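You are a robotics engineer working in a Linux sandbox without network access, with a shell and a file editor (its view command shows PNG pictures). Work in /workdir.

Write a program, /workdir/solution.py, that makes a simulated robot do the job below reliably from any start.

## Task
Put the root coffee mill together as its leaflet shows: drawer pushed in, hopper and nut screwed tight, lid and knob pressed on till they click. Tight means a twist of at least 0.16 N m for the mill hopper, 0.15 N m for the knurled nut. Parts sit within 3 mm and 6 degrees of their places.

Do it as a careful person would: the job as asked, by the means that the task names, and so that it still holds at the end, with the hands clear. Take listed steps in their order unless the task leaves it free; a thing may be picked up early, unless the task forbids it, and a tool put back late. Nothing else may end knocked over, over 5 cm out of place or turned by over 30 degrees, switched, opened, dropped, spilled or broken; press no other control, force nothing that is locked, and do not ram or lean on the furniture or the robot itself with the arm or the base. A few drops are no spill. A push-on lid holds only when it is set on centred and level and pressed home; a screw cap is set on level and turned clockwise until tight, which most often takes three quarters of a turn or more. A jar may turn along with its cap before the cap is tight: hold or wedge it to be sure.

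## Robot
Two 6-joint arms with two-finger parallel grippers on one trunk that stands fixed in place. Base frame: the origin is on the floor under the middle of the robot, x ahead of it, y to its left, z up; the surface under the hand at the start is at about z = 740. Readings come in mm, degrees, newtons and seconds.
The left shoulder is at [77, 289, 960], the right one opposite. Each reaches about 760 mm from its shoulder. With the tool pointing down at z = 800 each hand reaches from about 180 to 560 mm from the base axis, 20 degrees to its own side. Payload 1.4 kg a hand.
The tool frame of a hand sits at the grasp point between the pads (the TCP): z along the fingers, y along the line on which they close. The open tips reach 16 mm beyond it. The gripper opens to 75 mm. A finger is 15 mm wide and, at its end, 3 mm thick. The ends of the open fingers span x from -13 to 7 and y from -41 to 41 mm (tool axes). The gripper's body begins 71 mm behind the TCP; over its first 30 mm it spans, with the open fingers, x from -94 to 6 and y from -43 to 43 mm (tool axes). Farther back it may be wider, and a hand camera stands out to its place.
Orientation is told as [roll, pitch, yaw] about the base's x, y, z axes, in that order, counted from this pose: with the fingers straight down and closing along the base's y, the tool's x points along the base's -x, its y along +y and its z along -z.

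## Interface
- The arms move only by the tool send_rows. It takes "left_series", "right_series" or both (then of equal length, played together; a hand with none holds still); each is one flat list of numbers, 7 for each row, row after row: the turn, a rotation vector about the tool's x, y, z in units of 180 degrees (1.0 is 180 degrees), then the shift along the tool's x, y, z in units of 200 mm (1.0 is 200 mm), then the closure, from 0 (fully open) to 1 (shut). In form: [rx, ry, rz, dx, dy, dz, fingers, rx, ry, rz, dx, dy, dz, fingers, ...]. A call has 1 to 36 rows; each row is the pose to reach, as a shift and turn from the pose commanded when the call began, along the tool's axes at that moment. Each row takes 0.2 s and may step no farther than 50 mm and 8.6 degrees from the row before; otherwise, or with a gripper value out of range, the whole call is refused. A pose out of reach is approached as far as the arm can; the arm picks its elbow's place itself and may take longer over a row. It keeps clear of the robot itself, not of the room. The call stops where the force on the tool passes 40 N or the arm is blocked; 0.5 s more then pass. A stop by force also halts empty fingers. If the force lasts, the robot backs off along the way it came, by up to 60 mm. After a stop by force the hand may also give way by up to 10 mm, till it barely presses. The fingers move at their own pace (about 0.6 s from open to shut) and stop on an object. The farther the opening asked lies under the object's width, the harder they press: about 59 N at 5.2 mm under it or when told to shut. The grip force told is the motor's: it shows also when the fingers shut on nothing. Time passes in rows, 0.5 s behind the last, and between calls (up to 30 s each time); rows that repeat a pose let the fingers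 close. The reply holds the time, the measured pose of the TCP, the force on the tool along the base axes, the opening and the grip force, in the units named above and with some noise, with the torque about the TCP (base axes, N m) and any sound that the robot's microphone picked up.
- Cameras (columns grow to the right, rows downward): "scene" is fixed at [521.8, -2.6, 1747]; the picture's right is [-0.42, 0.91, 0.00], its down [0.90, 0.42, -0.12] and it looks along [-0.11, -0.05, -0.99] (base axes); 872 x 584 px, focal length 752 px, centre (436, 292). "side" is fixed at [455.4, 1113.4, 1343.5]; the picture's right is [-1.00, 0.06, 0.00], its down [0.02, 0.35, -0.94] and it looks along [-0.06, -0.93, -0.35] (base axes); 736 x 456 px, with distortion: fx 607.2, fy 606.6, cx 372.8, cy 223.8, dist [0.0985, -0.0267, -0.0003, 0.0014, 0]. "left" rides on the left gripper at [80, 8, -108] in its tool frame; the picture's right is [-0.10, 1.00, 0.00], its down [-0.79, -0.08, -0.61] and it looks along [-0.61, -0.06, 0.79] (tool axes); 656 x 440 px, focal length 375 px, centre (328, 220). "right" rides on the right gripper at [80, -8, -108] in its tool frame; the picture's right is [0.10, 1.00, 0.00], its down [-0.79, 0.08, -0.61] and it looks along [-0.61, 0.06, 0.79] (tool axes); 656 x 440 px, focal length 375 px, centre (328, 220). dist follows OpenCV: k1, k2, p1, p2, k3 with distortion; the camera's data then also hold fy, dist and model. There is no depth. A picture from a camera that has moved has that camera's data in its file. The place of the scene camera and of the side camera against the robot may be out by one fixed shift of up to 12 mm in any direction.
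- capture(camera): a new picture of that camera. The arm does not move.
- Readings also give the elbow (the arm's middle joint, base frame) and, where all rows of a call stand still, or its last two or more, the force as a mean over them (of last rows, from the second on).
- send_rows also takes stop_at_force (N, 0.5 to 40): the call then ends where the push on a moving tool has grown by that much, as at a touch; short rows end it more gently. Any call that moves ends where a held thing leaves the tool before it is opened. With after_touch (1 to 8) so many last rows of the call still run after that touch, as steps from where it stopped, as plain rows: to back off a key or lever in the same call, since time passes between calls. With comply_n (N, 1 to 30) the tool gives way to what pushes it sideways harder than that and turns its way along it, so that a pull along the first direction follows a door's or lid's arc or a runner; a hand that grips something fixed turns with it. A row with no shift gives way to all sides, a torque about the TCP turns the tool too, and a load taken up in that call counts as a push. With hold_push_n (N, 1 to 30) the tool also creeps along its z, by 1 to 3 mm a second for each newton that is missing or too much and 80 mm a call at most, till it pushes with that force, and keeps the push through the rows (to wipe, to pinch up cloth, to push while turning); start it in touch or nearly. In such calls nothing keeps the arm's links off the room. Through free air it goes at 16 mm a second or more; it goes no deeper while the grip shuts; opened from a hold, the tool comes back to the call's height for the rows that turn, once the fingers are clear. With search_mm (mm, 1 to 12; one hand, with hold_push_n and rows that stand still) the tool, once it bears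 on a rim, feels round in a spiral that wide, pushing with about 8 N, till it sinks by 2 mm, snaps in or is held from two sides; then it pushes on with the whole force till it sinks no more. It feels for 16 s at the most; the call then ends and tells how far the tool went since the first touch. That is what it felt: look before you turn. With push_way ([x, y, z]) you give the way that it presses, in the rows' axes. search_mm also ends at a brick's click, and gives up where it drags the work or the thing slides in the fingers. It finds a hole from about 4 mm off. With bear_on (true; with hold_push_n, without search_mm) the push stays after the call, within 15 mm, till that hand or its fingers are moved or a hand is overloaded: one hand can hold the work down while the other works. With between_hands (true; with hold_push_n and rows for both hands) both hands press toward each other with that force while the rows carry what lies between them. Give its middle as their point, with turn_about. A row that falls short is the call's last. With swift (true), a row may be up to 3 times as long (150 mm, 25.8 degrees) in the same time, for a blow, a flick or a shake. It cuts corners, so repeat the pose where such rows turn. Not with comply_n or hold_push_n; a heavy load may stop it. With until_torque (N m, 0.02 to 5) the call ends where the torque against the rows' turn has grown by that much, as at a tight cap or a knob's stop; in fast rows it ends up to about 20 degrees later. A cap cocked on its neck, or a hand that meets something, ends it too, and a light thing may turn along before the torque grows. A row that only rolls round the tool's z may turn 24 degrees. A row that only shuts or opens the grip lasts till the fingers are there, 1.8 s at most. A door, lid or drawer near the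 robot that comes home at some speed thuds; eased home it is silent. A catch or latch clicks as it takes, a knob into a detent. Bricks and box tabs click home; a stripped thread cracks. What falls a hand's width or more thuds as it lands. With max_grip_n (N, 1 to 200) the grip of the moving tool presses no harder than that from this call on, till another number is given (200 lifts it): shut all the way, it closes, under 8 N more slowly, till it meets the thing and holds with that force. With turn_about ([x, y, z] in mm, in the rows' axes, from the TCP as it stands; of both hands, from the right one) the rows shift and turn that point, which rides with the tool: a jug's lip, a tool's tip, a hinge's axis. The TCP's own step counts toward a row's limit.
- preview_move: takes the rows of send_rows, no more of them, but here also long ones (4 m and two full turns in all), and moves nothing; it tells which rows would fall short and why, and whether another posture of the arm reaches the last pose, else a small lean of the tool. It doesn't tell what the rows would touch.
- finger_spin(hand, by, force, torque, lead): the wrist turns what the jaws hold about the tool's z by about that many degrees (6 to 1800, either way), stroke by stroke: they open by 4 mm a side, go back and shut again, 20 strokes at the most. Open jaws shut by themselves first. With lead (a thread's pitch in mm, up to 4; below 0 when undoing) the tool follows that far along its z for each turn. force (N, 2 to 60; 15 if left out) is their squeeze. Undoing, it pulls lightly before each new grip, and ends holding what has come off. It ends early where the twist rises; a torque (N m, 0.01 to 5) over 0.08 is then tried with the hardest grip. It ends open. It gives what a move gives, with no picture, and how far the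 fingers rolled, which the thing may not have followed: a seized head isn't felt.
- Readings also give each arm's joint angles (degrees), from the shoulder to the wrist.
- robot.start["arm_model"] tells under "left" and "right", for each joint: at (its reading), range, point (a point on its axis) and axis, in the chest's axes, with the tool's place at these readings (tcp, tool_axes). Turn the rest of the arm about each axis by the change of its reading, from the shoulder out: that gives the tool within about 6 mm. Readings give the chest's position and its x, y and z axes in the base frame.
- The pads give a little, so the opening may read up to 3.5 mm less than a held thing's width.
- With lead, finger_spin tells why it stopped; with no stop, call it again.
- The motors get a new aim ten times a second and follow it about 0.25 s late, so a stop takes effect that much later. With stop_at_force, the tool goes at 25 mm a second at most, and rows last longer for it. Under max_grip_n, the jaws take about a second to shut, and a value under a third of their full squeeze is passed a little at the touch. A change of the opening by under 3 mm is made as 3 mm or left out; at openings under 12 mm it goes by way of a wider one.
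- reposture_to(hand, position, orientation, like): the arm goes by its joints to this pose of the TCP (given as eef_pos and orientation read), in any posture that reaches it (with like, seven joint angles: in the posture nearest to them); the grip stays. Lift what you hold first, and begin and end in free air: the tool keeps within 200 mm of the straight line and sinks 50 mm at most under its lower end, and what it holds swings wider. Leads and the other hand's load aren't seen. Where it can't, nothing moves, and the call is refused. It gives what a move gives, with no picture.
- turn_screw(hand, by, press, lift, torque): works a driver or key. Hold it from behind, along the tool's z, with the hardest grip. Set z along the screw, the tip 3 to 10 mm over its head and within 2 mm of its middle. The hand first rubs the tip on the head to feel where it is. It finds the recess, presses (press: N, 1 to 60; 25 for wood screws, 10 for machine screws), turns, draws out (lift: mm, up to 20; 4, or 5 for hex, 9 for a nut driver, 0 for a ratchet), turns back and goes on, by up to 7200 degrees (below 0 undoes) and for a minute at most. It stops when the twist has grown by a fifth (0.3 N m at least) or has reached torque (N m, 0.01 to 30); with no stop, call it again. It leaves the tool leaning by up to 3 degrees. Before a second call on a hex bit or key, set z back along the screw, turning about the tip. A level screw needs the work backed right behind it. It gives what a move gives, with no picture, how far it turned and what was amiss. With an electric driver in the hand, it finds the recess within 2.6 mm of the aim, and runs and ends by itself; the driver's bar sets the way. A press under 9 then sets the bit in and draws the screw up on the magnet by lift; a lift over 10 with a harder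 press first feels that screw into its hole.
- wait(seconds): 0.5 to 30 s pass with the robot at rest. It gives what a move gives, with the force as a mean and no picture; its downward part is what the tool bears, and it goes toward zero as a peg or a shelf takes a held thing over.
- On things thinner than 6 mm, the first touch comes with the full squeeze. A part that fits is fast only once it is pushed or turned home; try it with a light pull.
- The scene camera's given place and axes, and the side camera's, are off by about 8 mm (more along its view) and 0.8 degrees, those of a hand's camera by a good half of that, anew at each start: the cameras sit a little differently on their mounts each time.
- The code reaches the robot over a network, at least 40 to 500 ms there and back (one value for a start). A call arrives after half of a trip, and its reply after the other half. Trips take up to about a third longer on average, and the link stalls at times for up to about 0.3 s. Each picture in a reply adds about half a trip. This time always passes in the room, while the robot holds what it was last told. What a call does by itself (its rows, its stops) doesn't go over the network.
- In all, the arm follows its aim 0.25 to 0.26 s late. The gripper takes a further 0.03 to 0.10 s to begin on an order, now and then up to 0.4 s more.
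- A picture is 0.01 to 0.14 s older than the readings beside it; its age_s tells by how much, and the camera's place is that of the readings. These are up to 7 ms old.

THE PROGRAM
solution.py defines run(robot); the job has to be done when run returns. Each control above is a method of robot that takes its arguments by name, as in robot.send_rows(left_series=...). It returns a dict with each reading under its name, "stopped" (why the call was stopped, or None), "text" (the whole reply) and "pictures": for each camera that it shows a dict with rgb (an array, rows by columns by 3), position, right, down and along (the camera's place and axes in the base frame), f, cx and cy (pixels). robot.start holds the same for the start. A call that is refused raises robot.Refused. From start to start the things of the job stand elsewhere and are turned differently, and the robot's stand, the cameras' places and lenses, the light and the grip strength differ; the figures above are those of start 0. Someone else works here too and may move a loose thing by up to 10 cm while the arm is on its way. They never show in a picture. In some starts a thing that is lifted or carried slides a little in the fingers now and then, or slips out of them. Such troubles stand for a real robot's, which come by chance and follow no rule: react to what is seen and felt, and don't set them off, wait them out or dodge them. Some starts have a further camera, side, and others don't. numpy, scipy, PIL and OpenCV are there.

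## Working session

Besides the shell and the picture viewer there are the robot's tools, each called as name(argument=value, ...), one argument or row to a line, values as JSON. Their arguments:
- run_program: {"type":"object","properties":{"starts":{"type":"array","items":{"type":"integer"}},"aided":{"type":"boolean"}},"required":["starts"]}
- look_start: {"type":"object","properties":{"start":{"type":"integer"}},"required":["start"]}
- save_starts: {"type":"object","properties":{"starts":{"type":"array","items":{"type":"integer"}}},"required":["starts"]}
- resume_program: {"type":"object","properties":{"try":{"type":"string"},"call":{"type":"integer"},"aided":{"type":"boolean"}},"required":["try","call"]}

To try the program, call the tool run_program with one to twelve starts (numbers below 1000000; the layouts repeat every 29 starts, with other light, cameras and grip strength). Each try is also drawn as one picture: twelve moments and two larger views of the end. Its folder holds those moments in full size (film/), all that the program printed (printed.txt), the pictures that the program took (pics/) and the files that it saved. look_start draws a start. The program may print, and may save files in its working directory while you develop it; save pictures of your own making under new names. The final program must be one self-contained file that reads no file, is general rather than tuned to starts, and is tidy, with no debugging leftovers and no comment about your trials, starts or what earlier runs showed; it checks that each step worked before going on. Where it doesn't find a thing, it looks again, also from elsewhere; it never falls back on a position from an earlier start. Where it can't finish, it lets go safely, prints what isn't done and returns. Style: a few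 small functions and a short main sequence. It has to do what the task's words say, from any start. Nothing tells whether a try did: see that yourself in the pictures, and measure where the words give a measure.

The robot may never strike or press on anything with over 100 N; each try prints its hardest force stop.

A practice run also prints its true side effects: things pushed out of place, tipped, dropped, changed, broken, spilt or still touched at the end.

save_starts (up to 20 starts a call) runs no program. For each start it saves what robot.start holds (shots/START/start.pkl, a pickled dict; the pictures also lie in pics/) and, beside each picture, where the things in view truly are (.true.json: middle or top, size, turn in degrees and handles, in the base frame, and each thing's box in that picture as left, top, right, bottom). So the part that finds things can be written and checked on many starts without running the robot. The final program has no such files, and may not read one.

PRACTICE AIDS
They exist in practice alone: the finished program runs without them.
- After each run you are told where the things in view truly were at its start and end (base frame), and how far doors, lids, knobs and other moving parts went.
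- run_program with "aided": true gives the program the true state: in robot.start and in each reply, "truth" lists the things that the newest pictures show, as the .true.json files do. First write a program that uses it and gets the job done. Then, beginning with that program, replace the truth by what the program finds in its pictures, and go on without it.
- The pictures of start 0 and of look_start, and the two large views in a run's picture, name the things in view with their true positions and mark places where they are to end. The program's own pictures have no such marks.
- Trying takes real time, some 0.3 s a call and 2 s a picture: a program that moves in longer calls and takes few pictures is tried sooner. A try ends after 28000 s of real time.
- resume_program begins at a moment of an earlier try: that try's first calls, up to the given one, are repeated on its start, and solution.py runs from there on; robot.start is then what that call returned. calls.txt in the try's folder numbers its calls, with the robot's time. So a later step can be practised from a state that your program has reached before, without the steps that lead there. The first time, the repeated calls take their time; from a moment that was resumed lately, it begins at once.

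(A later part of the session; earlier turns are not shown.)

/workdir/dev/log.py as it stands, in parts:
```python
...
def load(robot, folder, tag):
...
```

```bash
cd /workdir; ls runs | tail -14; cat dev/log.py | head -120; cat dev/ov.py | head -60
```

```text
050_start172
050_start173
051_start179
051_start181
051_start186
051_start187
051_start188
051_start189
051_start190
051_start191
051_start193
051_start194
051_start196
051_start201


import pickle as _pk, time as _time, os as _os, sys as _sys
np.set_printoptions(precision=1, suppress=True, linewidth=170)
_CAP = [3800]; _DBG = open('dbg.txt', 'w'); _ROBOT = []; _H = []
def dbg(*a):
    print(f'[{_ROBOT[0].n}]', *a, file=_DBG, flush=True)
class _Log:
    def __init__(s, robot):
        s._r = robot; s.start = robot.start; s.Refused = robot.Refused; s.n = 0; s.t = 0; s.wall = {}; s.t0 = _time.time()
        s._f = open('log.pkl', 'wb'); s._put('start', {}, robot.start); _ROBOT.append(s)
    def _put(s, name, kw, out):
        o = dict(out); s.last = out
        o['pictures'] = {c: {k: (v if k != 'rgb' else cv2.imencode('.jpg', np.ascontiguousarray(v[..., ::-1]), [cv2.IMWRITE_JPEG_QUALITY, 96, cv2.IMWRITE_JPEG_SAMPLING_FACTOR, cv2.IMWRITE_JPEG_SAMPLING_FACTOR_444])[1].tobytes()) for k, v in p.items()} for c, p in out.get('pictures', {}).items()}
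        _pk.dump((name, kw, o), s._f); s._f.flush()
    def __getattr__(s, name):
        fn = getattr(s._r, name)
        def call(**kw):
            t0 = _time.time(); out = fn(**kw); s.wall[name] = s.wall.get(name, 0) + _time.time() - t0; s.n += 1; s._put(name, kw, out); s.t = out.get('t', s.t)
            if s.t > _CAP[0]: raise RuntimeError('time cap')
            extra = {k: str(v)[:110] for k, v in out.items() if k not in ('text', 't', 'pictures', 'truth') and not k.startswith(('left', 'right', 'chest', 'stopped in')) and v is not None}
            extra.pop('stops so far', 0)
            if name != 'capture' and 'out of reach' in out['text']: extra['reach'] = out['text'][out['text'].index('out of reach'):][40:170]
            if name != 'capture' and extra: dbg('EVENT', extra)
            return out
        return call
_QUIET = []; _fit = fit; _FITS = open('fits.pkl', 'wb')
def fit(view, shape, guess, doubt, others=()):
    f = _fit(view, shape, guess, doubt, others)
    if _QUIET: _QUIET.append((view, shape, guess, doubt, others, f)); return f
    return _note(view, shape, guess, doubt, others, f)
def _note(view, shape, guess, doubt, others, f):
    name = next((n for n, s in SHAPES.items() if s is shape), 'fingers' if isinstance(shape, np.ndarray) else 'mill' if shape[0] is BODY[0] else 'other')
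    px = [view.pixels(apply(p, e[:, :3])) if len(e) else np.zeros((0, 2)) for p in (guess, f.pose) for e in [edges_in_view(view, shape, p, others)]]
    _pk.dump(dict(n=_ROBOT[0].n, name=name, px=px, support=f.support, count=f.count, view=view.pose, guess=guess, pose=f.pose, doubt=doubt, certainty=f.certainty, others=[([(type(s).__name__, vars(s)) for s in sh if not isinstance(s, Placed)], p) for sh, p in others], placed=[(next(n for n in SHAPES if SHAPES[n] is s.shape), s.pose) for s in shape if isinstance(s, Placed)]), _FITS); _FITS.flush()
    if not _QUIET: dbg(f'  fit {name} s={f.support:.2f} n={f.count} d={difference(f.pose, guess)}')
    return f
_held = Hands.see_held
def _sh(self, view):
    _QUIET.append(0); before = self.gripped
    try: return _held(self, view)
    finally:
        Q = _QUIET[1:]; _QUIET.clear()
        slid = max(Q[1:] or Q, key=lambda q: q[-1].support)
        _note(*(Q[0] if self.gripped is before else slid))
        if self.gripped is not before or slid[-1].support > Q[0][-1].support + 0.03: dbg('  SLID' if self.gripped is not before else '  (wide)', f'{Q[0][-1].support:.2f} {slid[-1].support:.2f}', difference(slid[-1].pose, Q[0][2]))
Hands.see_held = _sh
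def _short(p): return 'None' if p is None else f'{p[:3,3]} {to_vector(inv(spin("z",yaw_of(p)))@p)[3:5]} yaw {yaw_of(p):.1f}'
def _wrap(owner, name, before=None, after=None):
    fn = owner[name] if isinstance(owner, dict) else getattr(owner, name)
    def traced(*a, **k):
        if before: before(*a, **k)
        r = fn(*a, **k)
        if after: after(r, *a, **k)
        return r
    traced.__name__ = name
    owner.__setitem__(name, traced) if isinstance(owner, dict) else setattr(owner, name, traced)
def _say(n): return lambda *a, **k: dbg(f't={_ROBOT[0].t:.0f}', n, *[x for x in a if isinstance(x, (str, int, float))])
for _n in ('descend', 'drag', 'take', 'put_down', 'survey', 'recover'): _wrap(Hands, _n, _say(_n))
for _n in ('lower', 'leave', 'check', 'reach'): _wrap(globals(), _n, _say(_n))
_lag = lambda a: a.command - a.rest
_wrap(Hands, 'locate', after=lambda p, h: dbg('   AT', _short(p), 'gap', h.arm.gap, 'lag', _lag(h.arm)))
_wrap(Hands, 'see_fitted', after=lambda p, h, name, *a, **k: dbg('   SEEN', name, _short(inv(h.bench.mill) @ h.bench.fitted[name] if p else None)))
_wrap(Hands, 'examine', after=lambda r, h, name, g: dbg('   EXAM', name, r, centre(name, g), '->', centre(name, h.bench.loose[name]), 'tilt', round(tilt_of(h.bench.loose[name]))))
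_wrap(Hands, 'inspect', after=lambda r, h, name: r or dbg('   INSPECT', name, r))
_wrap(Hands, 'survey', after=lambda r, h: dbg('   DOUBTFUL', h.bench.doubtful))
_wrap(Arm, 'lean', lambda *a: dbg('   LEAN'))
_wrap(globals(), 'read_square', after=lambda r, h, n: dbg('   SQUARE', wrap(yaw_of(inv(h.bench.mill) @ h.bench.fitted[n]), 90)))
_wrap(globals(), 'turn_crank', lambda h, d: dbg('turn_crank', d))
_wrap(Hands, 'see_crank', after=lambda r, h: dbg('   CRANK', round(r, 1)))
_wrap(Planner, 'next_carry', after=lambda c, *a: dbg('CARRY', c.name, c.arm.side, 'pitch', *(round(np.degrees(np.arctan2(-(p @ c.tool)[2, 0], -(p @ c.tool)[2, 2]))) for p in (a[0].bench.loose[c.name], c.goal)), 'cost', round(c.cost, 1), 'tip', round(c.hold.tip), *(('sweep', c.hold.aside) if c.hold.aside else ()), 'SEAT' if c.fits else ('aside', c.goal[:2, 3], round(tilt_of(c.goal)))))
_wrap(globals(), 'tighten', lambda h, n, s: dbg(f't={_ROBOT[0].t:.0f} tighten', s.arm.side, round(tilt_of(s.tool @ DOWN)), s.angle, round(s.cost, 1)))
def _tw(r, h, *a):
    a, g = h.arm, h.bench.guard
    dbg('   TWIST', r, 'T', 100 * np.array(a.reply[a.side + '_ft_torque']), 'F', a.reply[a.side + '_contact_force'], 'lag', _lag(a), 'gap', a.gap, *(('guard', _lag(g)) if g else ()))
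_wrap(globals(), 'twist', after=_tw)
_follow = Arm.follow
def _f(self, path, *a, **k):
    q0 = self.q; _follow(self, path, *a, **k)
    dbg('  follow', self.side[0], int(abs(path[-1] - q0).max()), 'miss', spin('z', -self.q[0])[:3, :3] @ difference(self.pose, self.pose_at(path[-1]))[:3], '' if k.get('free', a[1] if len(a) > 1 else True) else 'contact')
Arm.follow = _f
def _pl(r, arm, *a, **k):
    if _sys._getframe(2).f_code.co_name == 'press': dbg('   PRESS', _short(inv(_H[0].bench.mill) @ arm.pose @ _H[0].in_hand), 'F', arm.reply[arm.side + '_contact_force'])
    if _sys._getframe(2).f_code.co_name == 'pull_tight': dbg('   PULL', arm.twist, 'yaw', round(yaw_of(arm.pose), 1))
_wrap(Arm, 'play', after=_pl)
Trouble.__init__ = lambda s, *a: (Exception.__init__(s, *a), dbg('TROUBLE', *a))[0]
_wrap(globals(), 'attempt', lambda h, step, name: (_H.append(h), save(h, f'{([s[0].__name__ + s[1] for s in STEPS] + [step.__name__ + name]).index(step.__name__ + name)}'), dbg(f't={_ROBOT[0].t:.0f} STEP', step.__name__, name)))
_run = run
def run(robot):
    try: return _run(_Log(robot))
    finally: dbg(f't={_ROBOT[0].t:.0f} END cpu', round(_time.process_time()), 'wall', round(_time.time() - _ROBOT[0].t0))
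def save(h, tag):
    b = dict(vars(h.bench)); ov = b.pop('overview'); b['guard'] = None; c = h.carry
    d = dict(arms=[{k: v for k, v in vars(a).items() if k not in ('robot', 'reply', 'other')} for a in h.arms], bench=b, ov=(ov.rgb.astype(np.uint8), ov.focal, ov.centre, ov.pose),
             hands={k: v for k, v in vars(h).items() if k not in ('robot', 'arms', 'arm', 'bench', 'planner', 'carry')}, arm=h.arms.index(h.arm), n=_ROBOT[0].n,
             carry=c and dict(vars(c), arm=h.arms.index(c.arm), hold=vars(c.hold)))
    _pk.dump(d, open(f'ck_{tag}.pkl', 'wb'))
def load(robot, folder, tag):
    d = _pk.load(open(f'/workdir/runs/{folder}/ck_{tag}.pkl', 'rb')); h = Hands.__new__(Hands); vars(h).update(d['hands']); h.robot = robot; h.arms = []
    for s in d['arms']:
        a = Arm.__new__(Arm); vars(a).update(s); a.robot = robot; a.reply = robot.start; h.arms.append(a); vars(a).setdefault('caution', np.zeros(6))
    h.arms[0].other, h.arms[1].other = h.arms[::-1]; d['bench'].setdefault('trunk', TRUNK_POSE); d['bench'].setdefault('touched', set())
    h.bench = Bench.__new__(Bench); vars(h.bench).update(d['bench']); rgb, f, c, pose = d['ov']
    h.bench.overview = View(dict(rgb=rgb, f=f, cx=c[0] + .5, cy=c[1] + .5), pose); h.planner = Planner(h.bench, h.arms); h.arm = h.arms[d['arm']]
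    c = d['carry']; h.carry = c and Carry(**dict(c, arm=h.arms[c['arm']], hold=Hold(**c['hold']))); _H.append(h)
    return h
"""ov.py RUN n1 n2 .. | all | name : overlays of the fits; -z zoom crops"""
import sys,pickle,glob,cv2,numpy as np; sys.path.insert(0,'/workdir/dev'); import rd
def fits(p):
    f=open(p+'/fits.pkl','rb'); F=[]
    while True:
        try: F.append(pickle.load(f))
        except EOFError: return F
if __name__=='__main__':
    a=sys.argv[1:]; opt={x[1]:x[2:] for x in a if x[0]=='-'}; a=[x for x in a if x[0]!='-']
    p=sorted(glob.glob(f'/workdir/runs/{a[0]}*'))[0]; L=rd.load(p,False); F=fits(p); ims=[]
    ns=[]
    for x in a[1:]:
        if x.isdigit(): ns.append(int(x))
        elif ':' in x: lo,hi=map(int,x.split(':')); ns+=[n for n in range(lo,min(hi+1,len(L))) if L[n][2]['pictures']]
        else: ns+=sorted({f['n'] for f in F if x in('all',f['name'])})
    z=float(opt.get('z') or 1)
    for n in ns:
        im=cv2.imdecode(np.frombuffer(list(L[n][2]['pictures'].values())[0]['rgb'],np.uint8),1); h,w=im.shape[:2]
        cx,cy=map(int,opt['c'].split(',')) if 'c' in opt else (w/2,h/2)
        W,H=(int(opt['w']),int(opt['w'])) if 'w' in opt else (656,440)
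        M=np.array([[z,0,W/2-z*cx],[0,z,H/2-z*cy]]); im=cv2.warpAffine(im,M,(W,H),flags=cv2.INTER_CUBIC); k=0
        for f in F:
            if f['n']==n and f['count'] and 'n' not in opt:
                for px,col in list(zip(f['px'],((255,128,0),(0,255,0) if f['name']=='mill' else (255,0,255))))[0 if 'g' in opt else 1:]:
                    for u in px*z+M[:,2]:
                        if 0<=u[0]<W-1 and 0<=u[1]<H-1: im[int(round(u[1])),int(round(u[0]))]=col
                k+=1; cv2.putText(im,f"{f['name']} {f['support']:.2f}",(3,14+14*k),0,0.45,(0,255,255),1)
        cv2.putText(im,str(n),(3,14),0,0.5,(255,255,255),1); ims.append(im)
    rd.sheet(ims,int(opt.get('k') or min(len(ims),3)),scale=float(opt.get('s') or 1),bgr=True)
```

```bash
cd /workdir; awk '/STEP set_crank/{p=1} p' runs/051_start196/dbg.txt | head -130 | cut -c1-170; rm -f /tmp/a.png; python3 dev/ov.py 051_start196 436:453 -k3
```

```text
[392] t=1138 STEP set_crank crank
[394]   follow l 109 miss [-0.6 -0.1  1.7] 
[396]   follow r 113 miss [0.7 3.4 2. ] 
[397]   fit mill s=0.51 n=570 d=[ 0.  -0.6  0.3  0.4  0.3 -0. ]
[397]   fit other s=0.27 n=111 d=[ 0.  0.  0.  0. -0.  0.]
[397]   fit other s=0.28 n=112 d=[ 0.  0.  0.  0. -0. -0.]
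[397]   fit other s=0.26 n=112 d=[ 0.1 -0.  -0.   0.  -0.  -0. ]
[397]   fit other s=0.26 n=111 d=[ 0.  -0.1 -0.   0.  -0.  -0. ]
[397]   fit other s=0.24 n=110 d=[ 0.  -0.1 -0.   0.  -0.  -0. ]
[397]   fit other s=0.25 n=110 d=[-0.4  0.4 -1.6 -0.  -0.   0. ]
[397]   fit other s=0.25 n=109 d=[-0.4  0.4 -1.6 -0.  -0.   0. ]
[397]   fit other s=0.25 n=110 d=[-0.4  0.4 -1.6 -0.  -0.   0. ]
[397]   fit other s=0.25 n=111 d=[-0.4  0.4 -1.6 -0.  -0.   0. ]
[397]   fit other s=0.26 n=112 d=[ 0.  -0.1 -0.1  0.  -0.   0. ]
[397]   fit other s=0.26 n=111 d=[ 0. -0. -0.  0. -0.  0.]
[397]   fit other s=0.27 n=112 d=[ 0. -0. -0.  0. -0.  0.]
[397]   fit other s=0.25 n=113 d=[-0.4  0.4 -1.6 -0.  -0.   0. ]
[397]   fit other s=0.25 n=114 d=[-0.  -0.1 -0.   0.  -0.  -0.1]
[397]   fit other s=0.24 n=116 d=[-0.  -0.1 -0.   0.  -0.  -0. ]
[397]   fit other s=0.24 n=116 d=[-0.4  0.4 -1.6 -0.  -0.   0. ]
[397]   fit other s=0.25 n=114 d=[-0.  -0.1  0.   0.  -0.   0.1]
[397]   fit other s=0.26 n=113 d=[-0.4  0.4 -1.6 -0.  -0.   0. ]
[398]   follow r 43 miss [-0.  -0.1  1.1] 
[399]   fit mill s=0.44 n=617 d=[ 0.3 -1.1 -1.1 -0.4  0.1  0.2]
[399]   fit other s=0.26 n=109 d=[ 0.2 -0.1 -0.   0.   0.   0.2]
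[399]   fit other s=0.30 n=111 d=[0.1 0.  0.  0.  0.  0. ]
[399]   fit other s=0.28 n=112 d=[-0.1  0.2  0.  -0.  -0.  -0.2]
[399]   fit other s=0.24 n=113 d=[-0.1  0.2  0.  -0.  -0.  -0.1]
[399]   fit other s=0.23 n=114 d=[-0.1  0.4  0.1 -0.  -0.  -0.1]
[399]   fit other s=0.22 n=115 d=[ 0.2 -0.1  0.   0.   0.   0. ]
[399]   fit other s=0.21 n=117 d=[ 0.1 -0.   0.   0.   0.   0. ]
[399]   fit other s=0.24 n=115 d=[ 0.4 -0.4 -0.   0.   0.  -0. ]
[399]   fit other s=0.23 n=113 d=[ 0.3 -0.2  0.   0.   0.  -0. ]
[399]   fit other s=0.22 n=111 d=[ 0.2 -0.1  0.   0.   0.   0. ]
[399]   fit other s=0.25 n=112 d=[ 0.5 -0.5 -0.   0.   0.  -0. ]
[399]   fit other s=0.24 n=111 d=[ 0.1 -0.   0.   0.   0.  -0. ]
[399]   fit other s=0.23 n=109 d=[-0.6 -0.4 -1.3  0.  -0.   0. ]
[399]   fit other s=0.24 n=110 d=[-0.6 -0.4 -1.3  0.  -0.   0.1]
[399]   fit other s=0.26 n=110 d=[-0.6 -0.5 -1.3  0.  -0.   0. ]
[399]   fit other s=0.25 n=109 d=[ 0.4 -0.5 -0.   0.   0.   0. ]
[399]   fit other s=0.24 n=110 d=[-0.7 -0.5 -1.3  0.  -0.  -0. ]
[399]   fit other s=0.24 n=109 d=[ 0.2 -0.1  0.   0.   0.   0. ]
[400]   follow r 45 miss [ 1.7 -1.2  0.3] 
[401]   fit mill s=0.44 n=579 d=[-1.3  2.4 -0.5 -0.4 -0.1  0.6]
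[401]   fit other s=0.35 n=112 d=[ 0.4 -0.1 -0.2  0.   0.   0.1]
[401]   fit other s=0.34 n=112 d=[ 0.2 -0.1 -0.1  0.   0.  -0.2]
[401]   fit other s=0.33 n=111 d=[ 0.4 -0.1 -0.1  0.   0.  -0.1]
[401]   fit other s=0.30 n=109 d=[ 0.4 -0.1 -0.2  0.   0.  -0.1]
[401]   fit other s=0.28 n=111 d=[ 0.4 -0.1 -0.1  0.   0.  -0. ]
[401]   fit other s=0.28 n=110 d=[ 0.4 -0.1 -0.2  0.   0.  -0. ]
[401]   fit other s=0.29 n=110 d=[ 0.5 -0.1 -0.1  0.   0.  -0. ]
[401]   fit other s=0.28 n=109 d=[ 0.5 -0.1 -0.1  0.   0.  -0. ]
[401]   fit other s=0.28 n=110 d=[ 0.5 -0.1 -0.1  0.   0.   0. ]
[401]   fit other s=0.28 n=109 d=[ 0.5 -0.2 -0.1  0.   0.   0. ]
[401]   fit other s=0.30 n=111 d=[ 0.5 -0.1 -0.1  0.   0.   0. ]
[401]   fit other s=0.30 n=111 d=[ 0.5 -0.2 -0.1  0.   0.   0. ]
[401]   fit other s=0.29 n=113 d=[ 0.4 -0.1 -0.1  0.   0.  -0. ]
[401]   fit other s=0.29 n=114 d=[ 0.5 -0.2 -0.1  0.   0.  -0.1]
[401]   fit other s=0.28 n=114 d=[ 0.5 -0.2 -0.1  0.   0.   0. ]
[401]   fit other s=0.28 n=117 d=[ 0.6 -0.2 -0.1  0.   0.   0.1]
[401]   fit other s=0.29 n=115 d=[ 0.5 -0.1 -0.1  0.   0.   0.2]
[401]   fit other s=0.33 n=113 d=[ 0.4 -0.1 -0.2  0.   0.   0.2]
[401]    SQUARE 5.37004733947883
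[401] CARRY crank right pitch 45 45 cost 3.8 tip 1 SEAT
[402]   follow r 45 miss [-0.3 -1.5  0.4] 
[403]   fit mill s=0.33 n=390 d=[-2.  -5.4 -4.  -0.8  0.4 -0.3]
[403]   fit crank s=0.33 n=317 d=[ 0.   2.2 -0.   0.   0.   0.4]
[403]   fit crank s=0.34 n=317 d=[-0.2 -0.2 -0.   0.   0.   0.3]
[403]   fit crank s=0.34 n=317 d=[-0.2 -0.2 -0.   0.   0.   0.3]
[403]   fit crank s=0.20 n=336 d=[-0.   0.5  0.   0.  -0.   1.1]
[403]   fit crank s=0.38 n=317 d=[ 0.5  0.3 -1.9  0.3  0.1 -0.2]
[403] t=1187 descend
[405]   follow r 86 miss [-1.3  0.4  1.8] 
[406]   fit mill s=0.52 n=874 d=[ 3.   4.2  2.8  0.3 -0.6 -0.2]
[406]   fit crank s=0.37 n=293 d=[-1.4 -4.1 -1.2  0.2  0.1  0. ]
[407]   follow r 8 miss [-1.2 -1.7 -2.3] 
[408]   fit mill s=0.48 n=695 d=[-0.7  2.5  2.3  0.3 -0.2  0.2]
[408]   fit crank s=0.42 n=278 d=[-3.3 -1.1  1.  -0.1 -0.1 -0. ]
[409]   follow r 1 miss [-1.5  0.5 -0.6] 
[410]   follow r 0 miss [ 0.5  0.5 -0.3] 
[410] t=1208 take
[412]   follow r 6 miss [-0.6  0.4 -1.1] 
[413]   fit crank s=0.46 n=113 d=[ 3.1  0.4  0.   0.3  2.6 -1.8]
[413]   SLID 0.36 0.46 [ 1.   0.4 -2.5  0.4 12.6 -1.8]
[414]   follow r 32 miss [-3.5  0.2 -6.4] 
[415]   follow r 27 miss [-1.6 -0.1 -2.9] 
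[415] t=1226 lower crank
[416]   fit mill s=0.43 n=514 d=[ 0.9 -5.7  2.7  0.3  0.1 -0.8]
[416]   fit crank s=0.52 n=111 d=[ 3.5  1.  -0.  -0.3  0.1 -0.3]
[416]   SLID 0.40 0.52 [ 3.5  1.  -0.  -0.3  0.1 -0.3]
[416]    AT [ -0.7  -6.6 178.3] [-0.9  0.7] yaw -174.0 gap 19.3 lag [ 0.  -0.1 -0.  -0.3 -0.1  0. ]
[417]   fit mill s=0.43 n=515 d=[-0.2  0.2  0.   0.1  0.  -0. ]
[417]   fit crank s=0.53 n=111 d=[ 0.4  0.3  0.  -0.1 -0.   0.1]
[417]    AT [ -1.1  -6.9 178.2] [-1.   0.7] yaw -173.9 gap 19.3 lag [ 0.  -0.1 -0.  -0.3 -0.1  0. ]
[418]   follow r 3 miss [-0.6  0.9 -2.5] 
[419]   fit mill s=0.42 n=584 d=[ 0.1  0.5 -0.1  0.  -0.   0. ]
[419]   fit crank s=0.53 n=111 d=[ 0.4  0.2  0.  -0.1 -0.  -0. ]
[419]    AT [  1.1   0.1 172.1] [-0.4  0.5] yaw -174.6 gap 19.3 lag [-0.1 -0.2  0.1 -0.3  0.   0.1]
[420]   follow r 0 miss [-0.3  1.2  1.1] 
[421]   fit mill s=0.45 n=576 d=[-0.2  0.3 -0.1  0.   0.   0. ]
[421]   fit crank s=0.56 n=111 d=[ 0.5  0.3  0.  -0.1 -0.1  0. ]
[421]    AT [  0.7  -0.7 175.9] [-0.  0.] yaw -174.5 gap 19.3 lag [-0.1  0.1  0.1 -0.3 -0.  -0. ]
[422]   follow r 0 miss [-2.7  0.2 -3.4] 
[423]   fit mill s=0.44 n=588 d=[ 0.2 -0.1  0.1  0.  -0.   0. ]
[423]   fit crank s=0.48 n=111 d=[ 0.3  0.2  0.  -0.2 -0.   0. ]
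[423]    AT [  2.8   1.2 171.2] [-0.4  0.5] yaw -174.6 gap 19.3 lag [-0.   0.1 -0.6  0.1  0.   0. ]
[424]   follow r 0 miss [0.2 1.  0.3] 
[425]   fit mill s=0.43 n=578 d=[-0.1 -0.1 -0.2 -0.   0.   0. ]
[425]   fit crank s=0.55 n=111 d=[ 0.4  0.2  0.  -0.1 -0.1  0. ]
[425]    AT [  0.2  -1.1 175.2] [ 0.2 -0.1] yaw -174.5 gap 19.3 lag [-0.1  0.   0.   0.  -0.  -0. ]
[426]   follow r 0 miss [1.5 0.5 1.6] 
[427]   fit mill s=0.44 n=576 d=[ 0.2 -0.2  0.4  0.  -0.  -0. ]
[427]   fit crank s=0.55 n=111 d=[ 0.3  0.1  0.  -0.1 -0.   0. ]
[427]    AT [ -0.7  -1.5 176. ] [ 0.2 -0. ] yaw -174.6 gap 19.3 lag [-0.  -0.1  0.4 -0.2 -0.1 -0.1]
[428]   follow r 0 miss [-1.5  0.6 -0.1] 
[429]   follow r 2 miss [1.5 0.  1.6] contact
[430]   fit mill s=0.46 n=570 d=[-0.  -0.2 -0.3 -0.  -0.  -0. ]
[430]   fit crank s=0.50 n=112 d=[ 0.5  0.2  0.  -0.1 -0.  -0. ]
[430]    AT [ -1.7  -1.1 164.7] [ 0.2 -0.6] yaw -174.7 gap 19.3 lag [-0.   0.  -0.   0.6  0.1  0.1]
[431]   follow r 1 miss [ 2.5 -0.9  5.6] contact
[432]   fit mill s=0.48 n=560 d=[ 0.1 -0.   0.2 -0.1 -0.1 -0.1]
[432]   fit crank s=0.52 n=112 d=[ 0.5  0.3 -0.  -0.1 -0.2 -0. ]
[432]   (wide) 0.52 0.55 [ 1.6  0.4  0.  -0.2 -0.2 -0.4]
[432]    AT [ -3.   -0.7 160.3] [ 0.5 -1. ] yaw -174.7 gap 19.3 lag [ 0.1  0.3  0.2  0.5 -0.1  0. ]
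[432]    LEAN
[434]   fit mill s=0.49 n=568 d=[-0.8 -1.7 -1.9 -0.2  0.2 -0.1]
[434]   fit crank s=0.47 n=101 d=[ 0.4  0.2  0.1 -0.  -0.1 -0.1]
[434]    AT [ -3.4  -0.5 158.2] [ 0.4 -0.5] yaw -174.7 gap 19.3 lag [0.1 1.9 2.3 5.6 1.  0.1]
[435]   follow r 2 miss [-0.1 -0.8  1.6] 
[436]   fit mill s=0.46 n=577 d=[ 0.4  2.8  1.8  0.1 -0.2  0.2]
```

View /tmp/a.png

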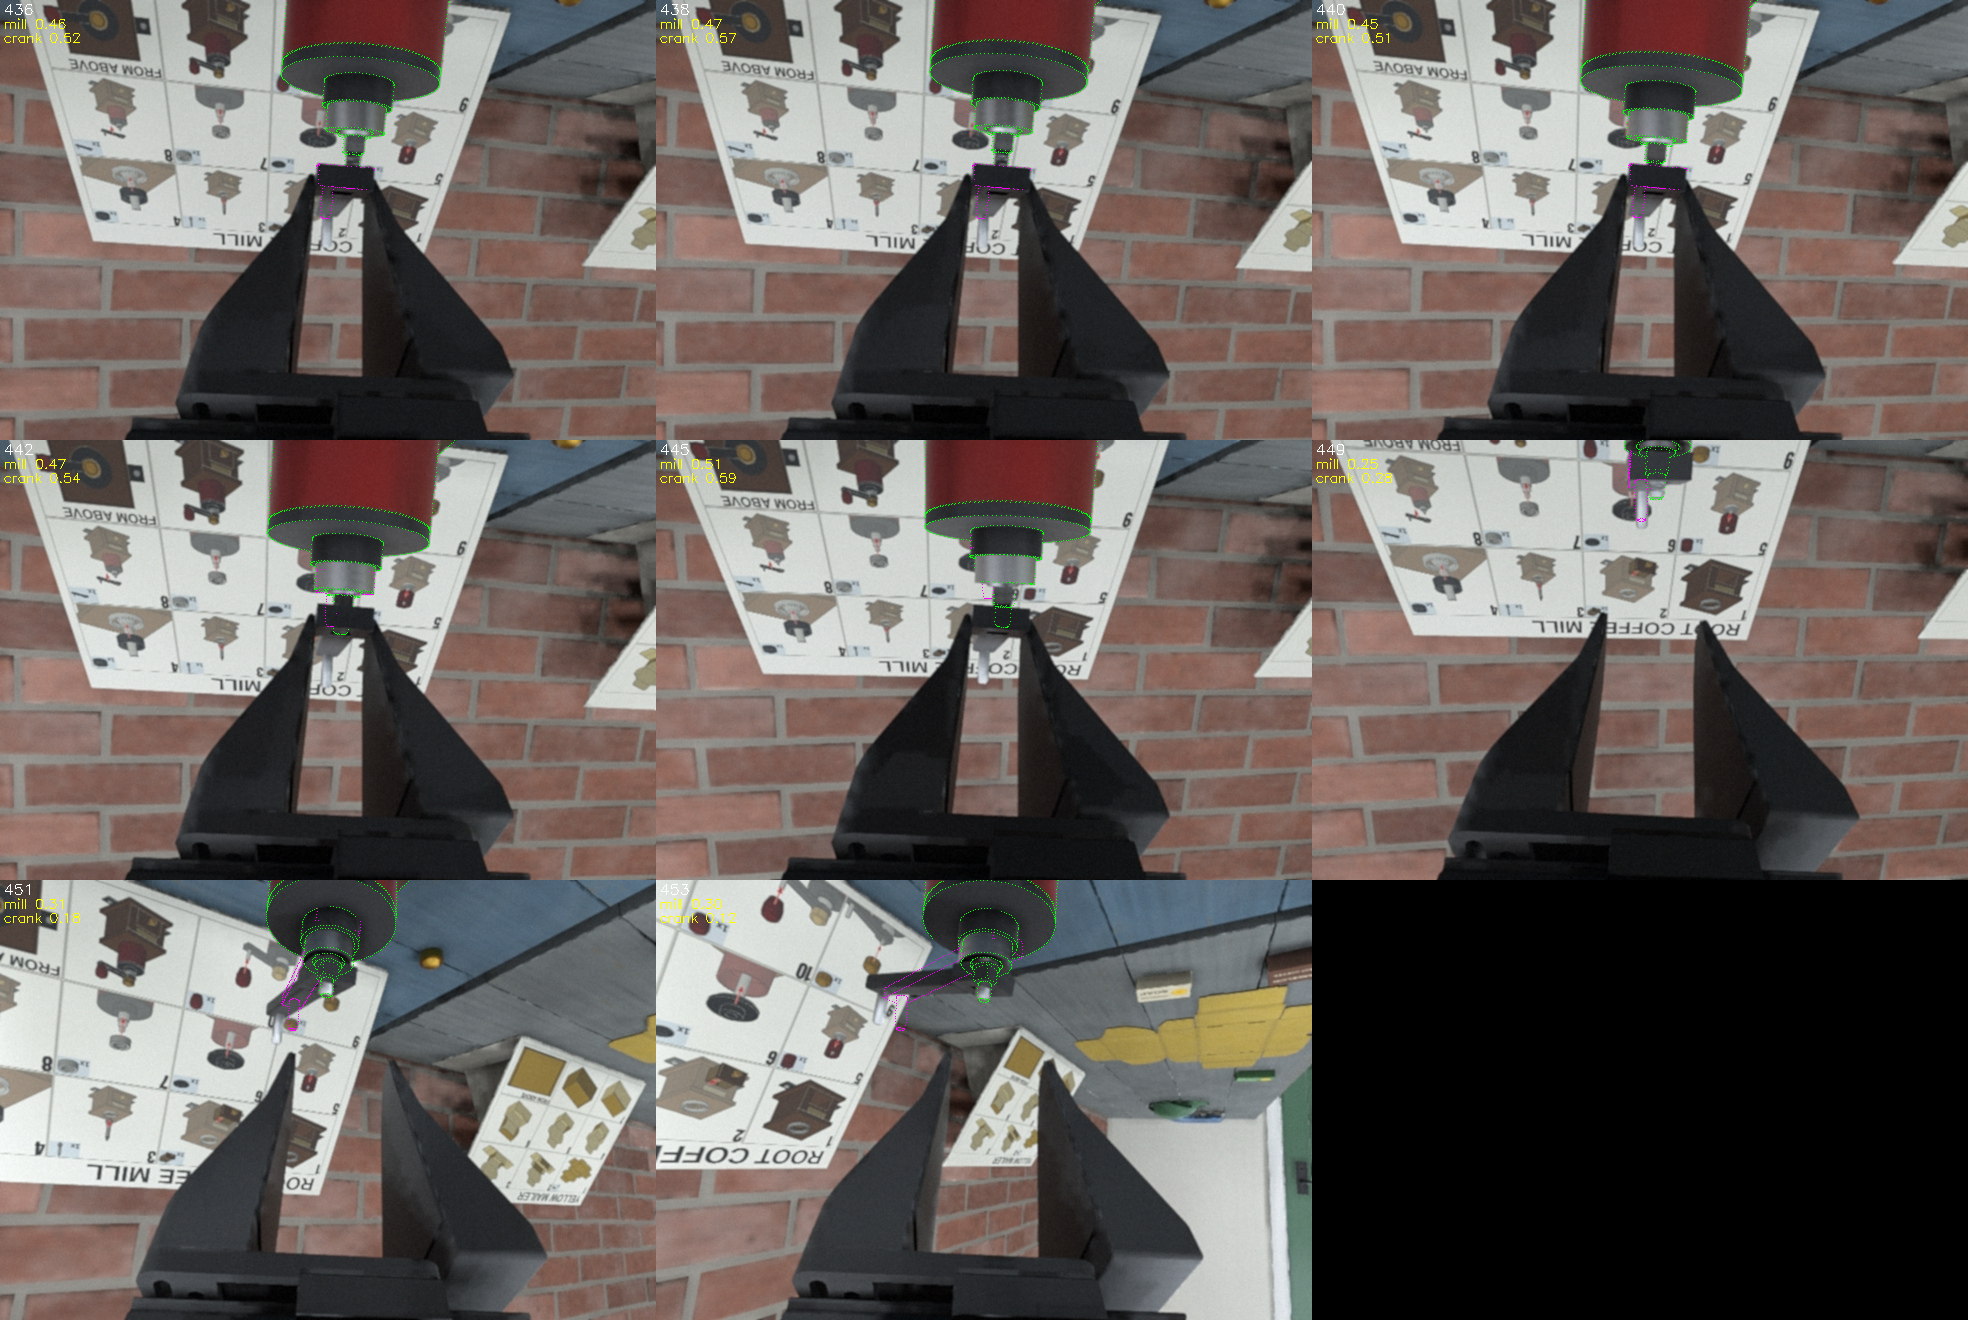

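```bash
cd /workdir; awk '/^\[436\]/{p=1} p' runs/051_start196/dbg.txt | grep -v "fit mill" | head -70 | cut -c1-170
```

```text
[436]   fit crank s=0.52 n=112 d=[ 0.2  0.3  0.1 -0.  -0.4 -0. ]
[436]    AT [ -0.5   2.8 165.2] [-0.  -0.5] yaw -174.8 gap 19.3 lag [ 0.1  0.2 -0.4  0.5  0.   0.1]
[437]   follow r 1 miss [-0.6  0.5 -0.8] contact
[438]   fit crank s=0.57 n=112 d=[ 0.5  0.3  0.1 -0.  -0.4 -0. ]
[438]    AT [  0.4   0.2 165.9] [0.  0.1] yaw -174.6 gap 19.3 lag [-0.   0.1 -0.2  0.  -0.1 -0.1]
[439]   follow r 2 miss [2.2 0.2 7. ] contact
[440]   fit crank s=0.51 n=111 d=[ 0.3  0.3  0.1 -0.1 -0.   0. ]
[440]    AT [ -2.2  -1.1 161.8] [ 0.5 -0.6] yaw -174.7 gap 19.3 lag [-0.   0.5  0.1  0.5  0.1 -0. ]
[440]    LEAN
[442]   fit crank s=0.54 n=83 d=[-1.3 -1.2  2.3 -3.2  3.8  1.5]
[442]   SLID 0.38 0.54 [ -1.2  -1.1 -12.7  -3.2   3.8   1.5]
[442]    AT [ -1.3   0.2 144.7] [-2.2  3.6] yaw -173.5 gap 19.3 lag [-0.   1.9  1.6  6.6  1.2 -0.1]
[444]   follow r 7 miss [ 2.2 -2.8  1.6] contact
[445]   fit crank s=0.59 n=34 d=[-0.1 -1.3 -0.4 -1.3 -0.2  0.7]
[445]   SLID 0.27 0.59 [  0.   -1.2 -15.4  -1.3  -0.2   0.7]
[445]    AT [ -3.3   2.4 132.4] [-1.1 -0.6] yaw -174.0 gap 19.3 lag [ 0.3 -0.1 -0.   1.  -0.2  0.1]
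[445] t=1304 leave crank
[448]   follow r 6 miss [5.2 0.1 8.1] 
[448] t=1314 check crank
[449]   fit crank s=0.28 n=106 d=[ 0.5 -2.4 -1.1 -0.5 -0.4  1.7]
[449]    SEEN crank None
[450]   follow r 42 miss [0.9 1.3 1.9] 
[451]   fit crank s=0.18 n=168 d=[-0.2  0.3  0.1  0.2 -0.6 -0.9]
[451]    SEEN crank None
[452]   follow r 27 miss [-0.4  0.2  0.6] 
[453]   fit crank s=0.12 n=207 d=[ 0.8  2.9  6.1 -0.7  2.5 -0.1]
[453]    SEEN crank None
[453] t=1326 survey
[455]   follow r 96 miss [2.1 0.2 2.4] 
[456]    DOUBTFUL {'crank'}
[459]   follow r 88 miss [-0.   1.9  4.5] 
[460]    EXAM crank False [629.4 -77.  752.8] -> [629.4 -77.  752.8] tilt 0
[462]   follow r 88 miss [0.2 0.9 2.5] 
[465]   follow l 93 miss [1.  1.5 4.7] 
[466]    EXAM crank False [612.4  17.3 752.8] -> [612.4  17.3 752.8] tilt 0
[468]   follow l 93 miss [-2.   0.6  1.4] 
[470]   follow r 96 miss [0.8 1.  3.6] 
[473]   follow r 18 miss [-0.3  0.4 -2.8] 
[474]   fit crank s=0.24 n=138 d=[-1.5  6.8 -1.6  3.1 -2.4  1. ]
[474]   fit crank s=0.17 n=228 d=[-0.6 -0.   1.7 -6.1  0.9 -0.3]
[474]   fit crank s=0.21 n=307 d=[-2.  -0.2  1.9  2.4  2.7  1.1]
[474]   fit crank s=0.25 n=264 d=[-0.8 -0.7  1.2  2.5  1.6  0.1]
[474]   fit crank s=0.15 n=185 d=[ -1.7   1.   -2.3 -11.6  -2.7   6.1]
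[474]   fit crank s=0.18 n=187 d=[-1.2  3.4 -3.9  3.6  9.3 -5.6]
[474]   fit crank s=0.21 n=205 d=[  0.3   2.8   5.3 -14.3   0.1   1.7]
[474]   fit crank s=0.12 n=274 d=[ 3.4 -4.6 -0.2  7.7  0.9 13.8]
[474]   fit crank s=0.19 n=245 d=[ 2.2 13.6 11.8  0.3 21.3  0.5]
[474]   fit crank s=0.18 n=302 d=[-0.9  0.2 -0.6  4.4 -2.6 -0.2]
[474]   fit crank s=0.13 n=297 d=[-6.5 -0.8  6.5 -1.9 11.5 11.4]
[474]   fit crank s=0.21 n=211 d=[ -0.8   5.8  -2.6 -14.5   2.    8.8]
[474]   fit crank s=0.18 n=240 d=[-1.4  1.8 -4.6  8.6 19.5  1. ]
[474]   fit crank s=0.21 n=334 d=[-0.   0.2  0.3  7.7  2.6  0.5]
[474]   fit crank s=0.14 n=322 d=[-4.7  5.4 -3.1 -3.4  5.7  5.5]
[474]   fit crank s=0.35 n=252 d=[ -5.6  15.8 -11.6   8.9  23.    2.2]
[474]   fit crank s=0.16 n=282 d=[  1.7  -9.  -19.3   0.1  32.5 -12.5]
[474]   fit crank s=0.15 n=261 d=[-1.3  0.3  1.3  1.8  1.5 13.1]
[474]   fit crank s=0.18 n=151 d=[-6.3 -0.4  4.6  4.2 12.5 -4.3]
[474]   fit crank s=0.18 n=161 d=[ 1.8 -2.5  5.   4.8 11.4  7.4]
[474]   fit crank s=0.09 n=280 d=[-0.1 -0.7 -0.3  1.7 -0.9 -0.8]
[474]   fit crank s=0.21 n=177 d=[ -3.    6.5   1.5   5.3   5.6 -15.9]
[474]   fit crank s=0.09 n=261 d=[ -9.4   4.8 -16.7  21.6  24.   -2.4]
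[474]   fit crank s=0.19 n=251 d=[ 0.7  6.3 -7.   1.  11.8  5.5]
[475]   follow r 51 miss [-2.1 -0.8 -3.3] 
[476]   fit crank s=0.11 n=294 d=[-0.8  5.4  1.5  1.7 -2.5  0.9]
[476]   fit crank s=0.13 n=281 d=[5.3 0.9 1.6 0.7 2.4 2.2]
[476]   fit crank s=0.16 n=303 d=[-3.6  3.6  3.3 -0.1  6.1 -1.5]
[476]   fit crank s=0.11 n=273 d=[-2.3  3.3  1.5  1.1  3.2 -5.7]
[476]   fit crank s=0.14 n=317 d=[-2.9  1.1  0.2 -2.  -0.8 -1.9]
[476]   fit crank s=0.16 n=250 d=[-0.4 -1.5  4.7 -5.8  5.9 -2.6]
[476]   fit crank s=0.12 n=294 d=[-1.5 -0.1 -1.2 -0.2  1.7  0.6]
```

```bash
cd /workdir; awk '/STEP set_on burr/{p=1} p' runs/051_start187/dbg.txt | grep -v "  fit " | head -150 | cut -c1-150
```

```text
[98] t=339 STEP set_on burr
[98] CARRY burr right pitch 30 30 cost 2.6 tip 7 SEAT
[99]   follow r 33 miss [3.8 1.4 3.3] 
[100] t=347 descend
[102]   follow r 52 miss [2.3 1.  0.7] 
[104]   follow r 3 miss [2.9 0.4 1. ] 
[106]   follow r 0 miss [1.8 1.4 0.3] 
[107]   follow r 0 miss [-0.   0.2  0.1] 
[107] t=366 take
[109]   follow r 5 miss [-2.9  0.1 -2.1] 
[111]   follow r 21 miss [-1.7 -0.3 -2.1] 
[112] EVENT {'stopped': 'stopped in row 9 (right hand): the held thing left the tool; the commanded pose is now the measured one', 'heard': 'thud'}
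[112] TROUBLE the right arm did not arrive: stopped in row 9 (right hand): the held thing left the tool; the commanded pose is now the measured one
[112] t=379 recover
[115]   follow r 8 miss [-0.2 -0.5 -1. ] 
[115] t=387 survey
[117]   follow r 96 miss [-0.5 -0.7  4.3] 
[118]    DOUBTFUL {'burr'}
[118] t=396 survey
[119]    DOUBTFUL {'burr'}
[122]   follow r 82 miss [0.5 2.5 2.3] 
[124]   follow r 57 miss [-0.2  0.   1. ] 
[125]    EXAM burr True [ 522.4 -222.1  747.8] -> [ 521.9 -222.4  748.3] tilt 178
[125] CARRY burr right pitch 48 -48 cost 36.9 tip 2 ('aside', array([ 292.9, -127.1]), 86)
[126]   follow r 28 miss [-0.4  0.9 -3.4] 
[127] t=435 descend
[129]   follow r 66 miss [1.  1.  0.6] 
[131]   follow r 8 miss [-0.2  0.1  0.2] 
[133]   follow r 2 miss [ 0.3 -0.1  1. ] 
[133] t=451 take
[135]   follow r 4 miss [-5.1 -1.2 -5.2] 
[135] t=457 put_down
[137]   follow r 82 miss [-0.2  0.1 -0.6] 
[138]   follow r 3 miss [ 2.2 -0.1  3.1] contact
[141]   follow r 3 miss [-1.5 -0.2  0.4] 
[141] t=476 survey
[143]   follow r 133 miss [0.1 1.6 0.7] 
[144]    DOUBTFUL {'burr'}
[147]   follow r 112 miss [ 1.8 -0.7 -0. ] 
[149]   follow r 53 miss [-1.   0.3 -0.8] 
[150]    EXAM burr True [ 220.4 -137.5  758.7] -> [ 229.3 -114.   758.9] tilt 91
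[150] CARRY burr right pitch 3 33 cost 15.9 tip 13 ('aside', array([433.5,  10.7]), 46)
[151]   follow r 28 miss [0.5 0.1 1.3] 
[152] t=536 descend
[154]   follow r 19 miss [0.3 0.5 0.2] 
[156]   follow r 5 miss [0.1 0.1 0.2] 
[158]   follow r 3 miss [-0.5 -0.2 -0.4] 
[158] t=552 take
[159] TROUBLE the fingers missed the burr
[159] t=553 recover
[161]   follow r 7 miss [0.4 0.1 0.5] 
[161] t=558 survey
[163]   follow r 123 miss [ 0.6 -0.6 -3.4] 
[164]    DOUBTFUL {'burr'}
[164] t=568 survey
[165]    DOUBTFUL {'burr'}
[168]   follow r 110 miss [-1.2 -2.1 -0.8] 
[170]   follow r 51 miss [ 0.5 -0.5 -0.7] 
[171]    EXAM burr True [ 221.1 -137.8  758.7] -> [ 230.7 -108.7  759. ] tilt 93
[171] CARRY burr right pitch -35 45 cost 10.1 tip 13 ('aside', array([437.8,   8.2]), 13)
[172]   follow r 29 miss [0.8 0.4 0.4] 
[173] t=613 descend
[175]   follow r 42 miss [-1.4 -0.6  1.2] 
[177]   follow r 7 miss [-0.5  0.9 12.1] 
[179]   follow r 5 miss [ 0.6  9.3 11.5] 
[180]   follow r 3 miss [ 0.2  8.8 10.6] 
[180] TROUBLE the right hand is held up
[180] t=633 recover
[182]   follow r 6 miss [  0.9 -13.7 -28.2] 
[182] t=638 survey
[184]   follow r 104 miss [-0.5 -0.1 -0.1] 
[185]    DOUBTFUL {'burr'}
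[185] t=648 survey
[186]    DOUBTFUL {'burr'}
[189]   follow r 107 miss [-0.4  0.  -0.3] 
[191]   follow r 31 miss [-0.7 -0.2  0.8] 
[192]    EXAM burr True [ 224.  -149.6  758.7] -> [ 229.1 -156.3  758.8] tilt 91
[192] CARRY burr right pitch -17 32 cost 18.1 tip 13 ('aside', array([ 365.4, -332. ]), 46)
[193]   follow r 11 miss [ 1.1 -0.1  0.2] 
[194] t=697 descend
[196]   follow r 7 miss [-0.2 -0.3  0.6] 
[198]   follow r 5 miss [-0.2 -0.4  0.8] 
[200]   follow r 1 miss [ 0.8 -0.1  0.6] 
[200] t=711 take
[201] TROUBLE the fingers missed the burr
[201] t=712 recover
[203]   follow r 5 miss [-2.  -0.6 -0.8] 
[203] t=718 survey
[205]   follow r 114 miss [ 1.2 -0.3 -2.7] 
[206]    DOUBTFUL {'burr'}
[206] t=727 survey
[207]    DOUBTFUL {'burr'}
[210]   follow r 107 miss [-1.1  0.8  0.3] 
[212]   follow r 51 miss [ 0.9 -0.2  0.8] 
[213]    EXAM burr True [ 223.7 -149.7  758.7] -> [ 224.8 -153.9  758.8] tilt 91
[213] CARRY burr right pitch -35 45 cost 10.5 tip 13 ('aside', array([ 366. , -325.6]), 11)
[214]   follow r 29 miss [ 1.  -1.2 -0.1] 
[215] t=770 survey
[217]   follow r 113 miss [ 0.5 -0.2 -1. ] 
[218]    DOUBTFUL set()
[218]    INSPECT burr False
[218] t=780 survey
[219]    DOUBTFUL {'burr'}
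[222]   follow r 107 miss [ 0.   0.3 -0.4] 
[224]   follow r 47 miss [-0.2  0.5 -0.3] 
[225]    EXAM burr True [ 223.5 -151.2  758.7] -> [ 223.3 -154.6  758.7] tilt 90
[225] CARRY burr right pitch -35 45 cost 10.5 tip 13 ('aside', array([ 366.1, -325.7]), 10)
[226]   follow r 47 miss [1.2 0.4 1.5] 
[227] t=826 descend
[229]   follow r 15 miss [-1.6 -0.2  0.2] 
[231]   follow r 5 miss [ 0.7 -0.5  0.1] 
[233]   follow r 2 miss [ 0.7 -0.2  0.4] 
[233] t=840 take
[234] TROUBLE the fingers missed the burr
[234] t=842 recover
[236]   follow r 6 miss [ 0.7 -0.   0.6] 
[236] t=847 survey
[238]   follow r 97 miss [ 0.4 -1.1 -2.7] 
[239]    DOUBTFUL {'burr'}
[239] t=856 survey
[240]    DOUBTFUL {'burr'}
[243]   follow r 107 miss [-1.7  0.4 -1.9] 
[245]   follow r 47 miss [ 1.5 -0.5  0.3] 
[246]    EXAM burr True [ 222.9 -150.9  758.7] -> [ 224.2 -153.9  758.7] tilt 90
[246] CARRY burr right pitch -35 45 cost 12.4 tip 13 ('aside', array([ 366.1, -325.7]), 10)
[247]   follow r 47 miss [ 0.5 -0.2  0.6] 
[248] t=902 descend
[250]   follow r 20 miss [-2.4 -0.1  0.5] 
[252]   follow r 4 miss [ 3.3 -0.1  1. ] 
[254]   follow r 1 miss [ 0.9 -0.8  1.3] 
[254] t=917 take
[255] TROUBLE the fingers missed the burr
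[255] t=919 recover
[257]   follow r 6 miss [-1.4  0.1 -0.4] 
[257] t=924 survey
[259]   follow r 97 miss [ 0.7 -0.2 -2.1] 
[260]    DOUBTFUL {'burr'}
[260] t=933 survey
[261]    DOUBTFUL {'burr'}
[264]   follow r 107 miss [-1.3 -0.2 -1.6] 
[266]   follow r 47 miss [0.6 0.  0.3] 
[267]    EXAM burr True [ 223.5 -149.8  758.7] -> [ 227.2 -164.1  759.4] tilt 96
[267] CARRY burr right pitch -35 45 cost 9.6 tip 14 ('aside', array([437.5,  31.9]), 16)
[268]   follow r 36 miss [-0.8  1.2 -0.2] 
[269] t=975 descend
[271]   follow r 47 miss [-1.3 -0.  -1.1] 
[273]   follow r 7 miss [0.5 0.3 0.4] 
[275]   follow r 7 miss [-0.6 -0.9  0.2] 
[275] CARRY burr right pitch -35 45 cost 7.4 tip 13 ('aside', array([438.8,  33.2]), 2)
[276]   follow r 46 miss [ 0.9 -0.3  0.2] 
```

```bash
cd /workdir; rm -f /tmp/a.png; python3 dev/ov.py 051_start187 138:160 197:202 -k4 -s0.75; cat runs/051_start187/printed.txt | tail -30 | cut -c1-250; python3 - <<'E'
import sys; sys.path.insert(0,'dev'); import rd
L=rd.load('runs/051_start187',False)
for n in (158,159,200,201,233,234,254,255): print(n,L[n][0],L[n][2]['right_finger_gap'],L[n][2]['right_eef_pos'],L[n][2]['right_orientation'])
E
```

```text
Trouble with the burr: the right arm did not arrive: stopped in row 9 (right hand): the held thing left the tool; the commanded pose is now the measured one
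Trouble with the burr: the fingers missed the burr
Trouble with the burr: the right hand is held up
Trouble with the burr: the fingers missed the burr
Trouble with the burr: the fingers missed the burr
Trouble with the burr: the fingers missed the burr
Trouble with the burr: the fingers missed the burr
Not done: burr, hopper, lid, spacer, crank, nut, knob
158 send_rows 30.4 [229.6, -128.1, 765.9] [2.2, -1.3, 73.6]
159 send_rows 0.0 [229.5, -128.1, 765.9] [2.2, -1.3, 73.6]
200 send_rows 30.6 [229.9, -169.4, 769.3] [0.2, 19.2, 45.3]
201 send_rows 0.0 [229.8, -169.2, 769.3] [0.2, 19.2, 45.3]
233 send_rows 51.1 [225.9, -157.0, 774.5] [0.3, 25.8, -15.5]
234 send_rows 0.0 [225.7, -156.8, 774.5] [0.3, 25.8, -15.4]
254 send_rows 51.1 [226.7, -156.8, 775.7] [0.0, 27.0, -15.4]
255 send_rows 0.0 [226.5, -156.5, 775.7] [0.0, 27.0, -15.3]
```

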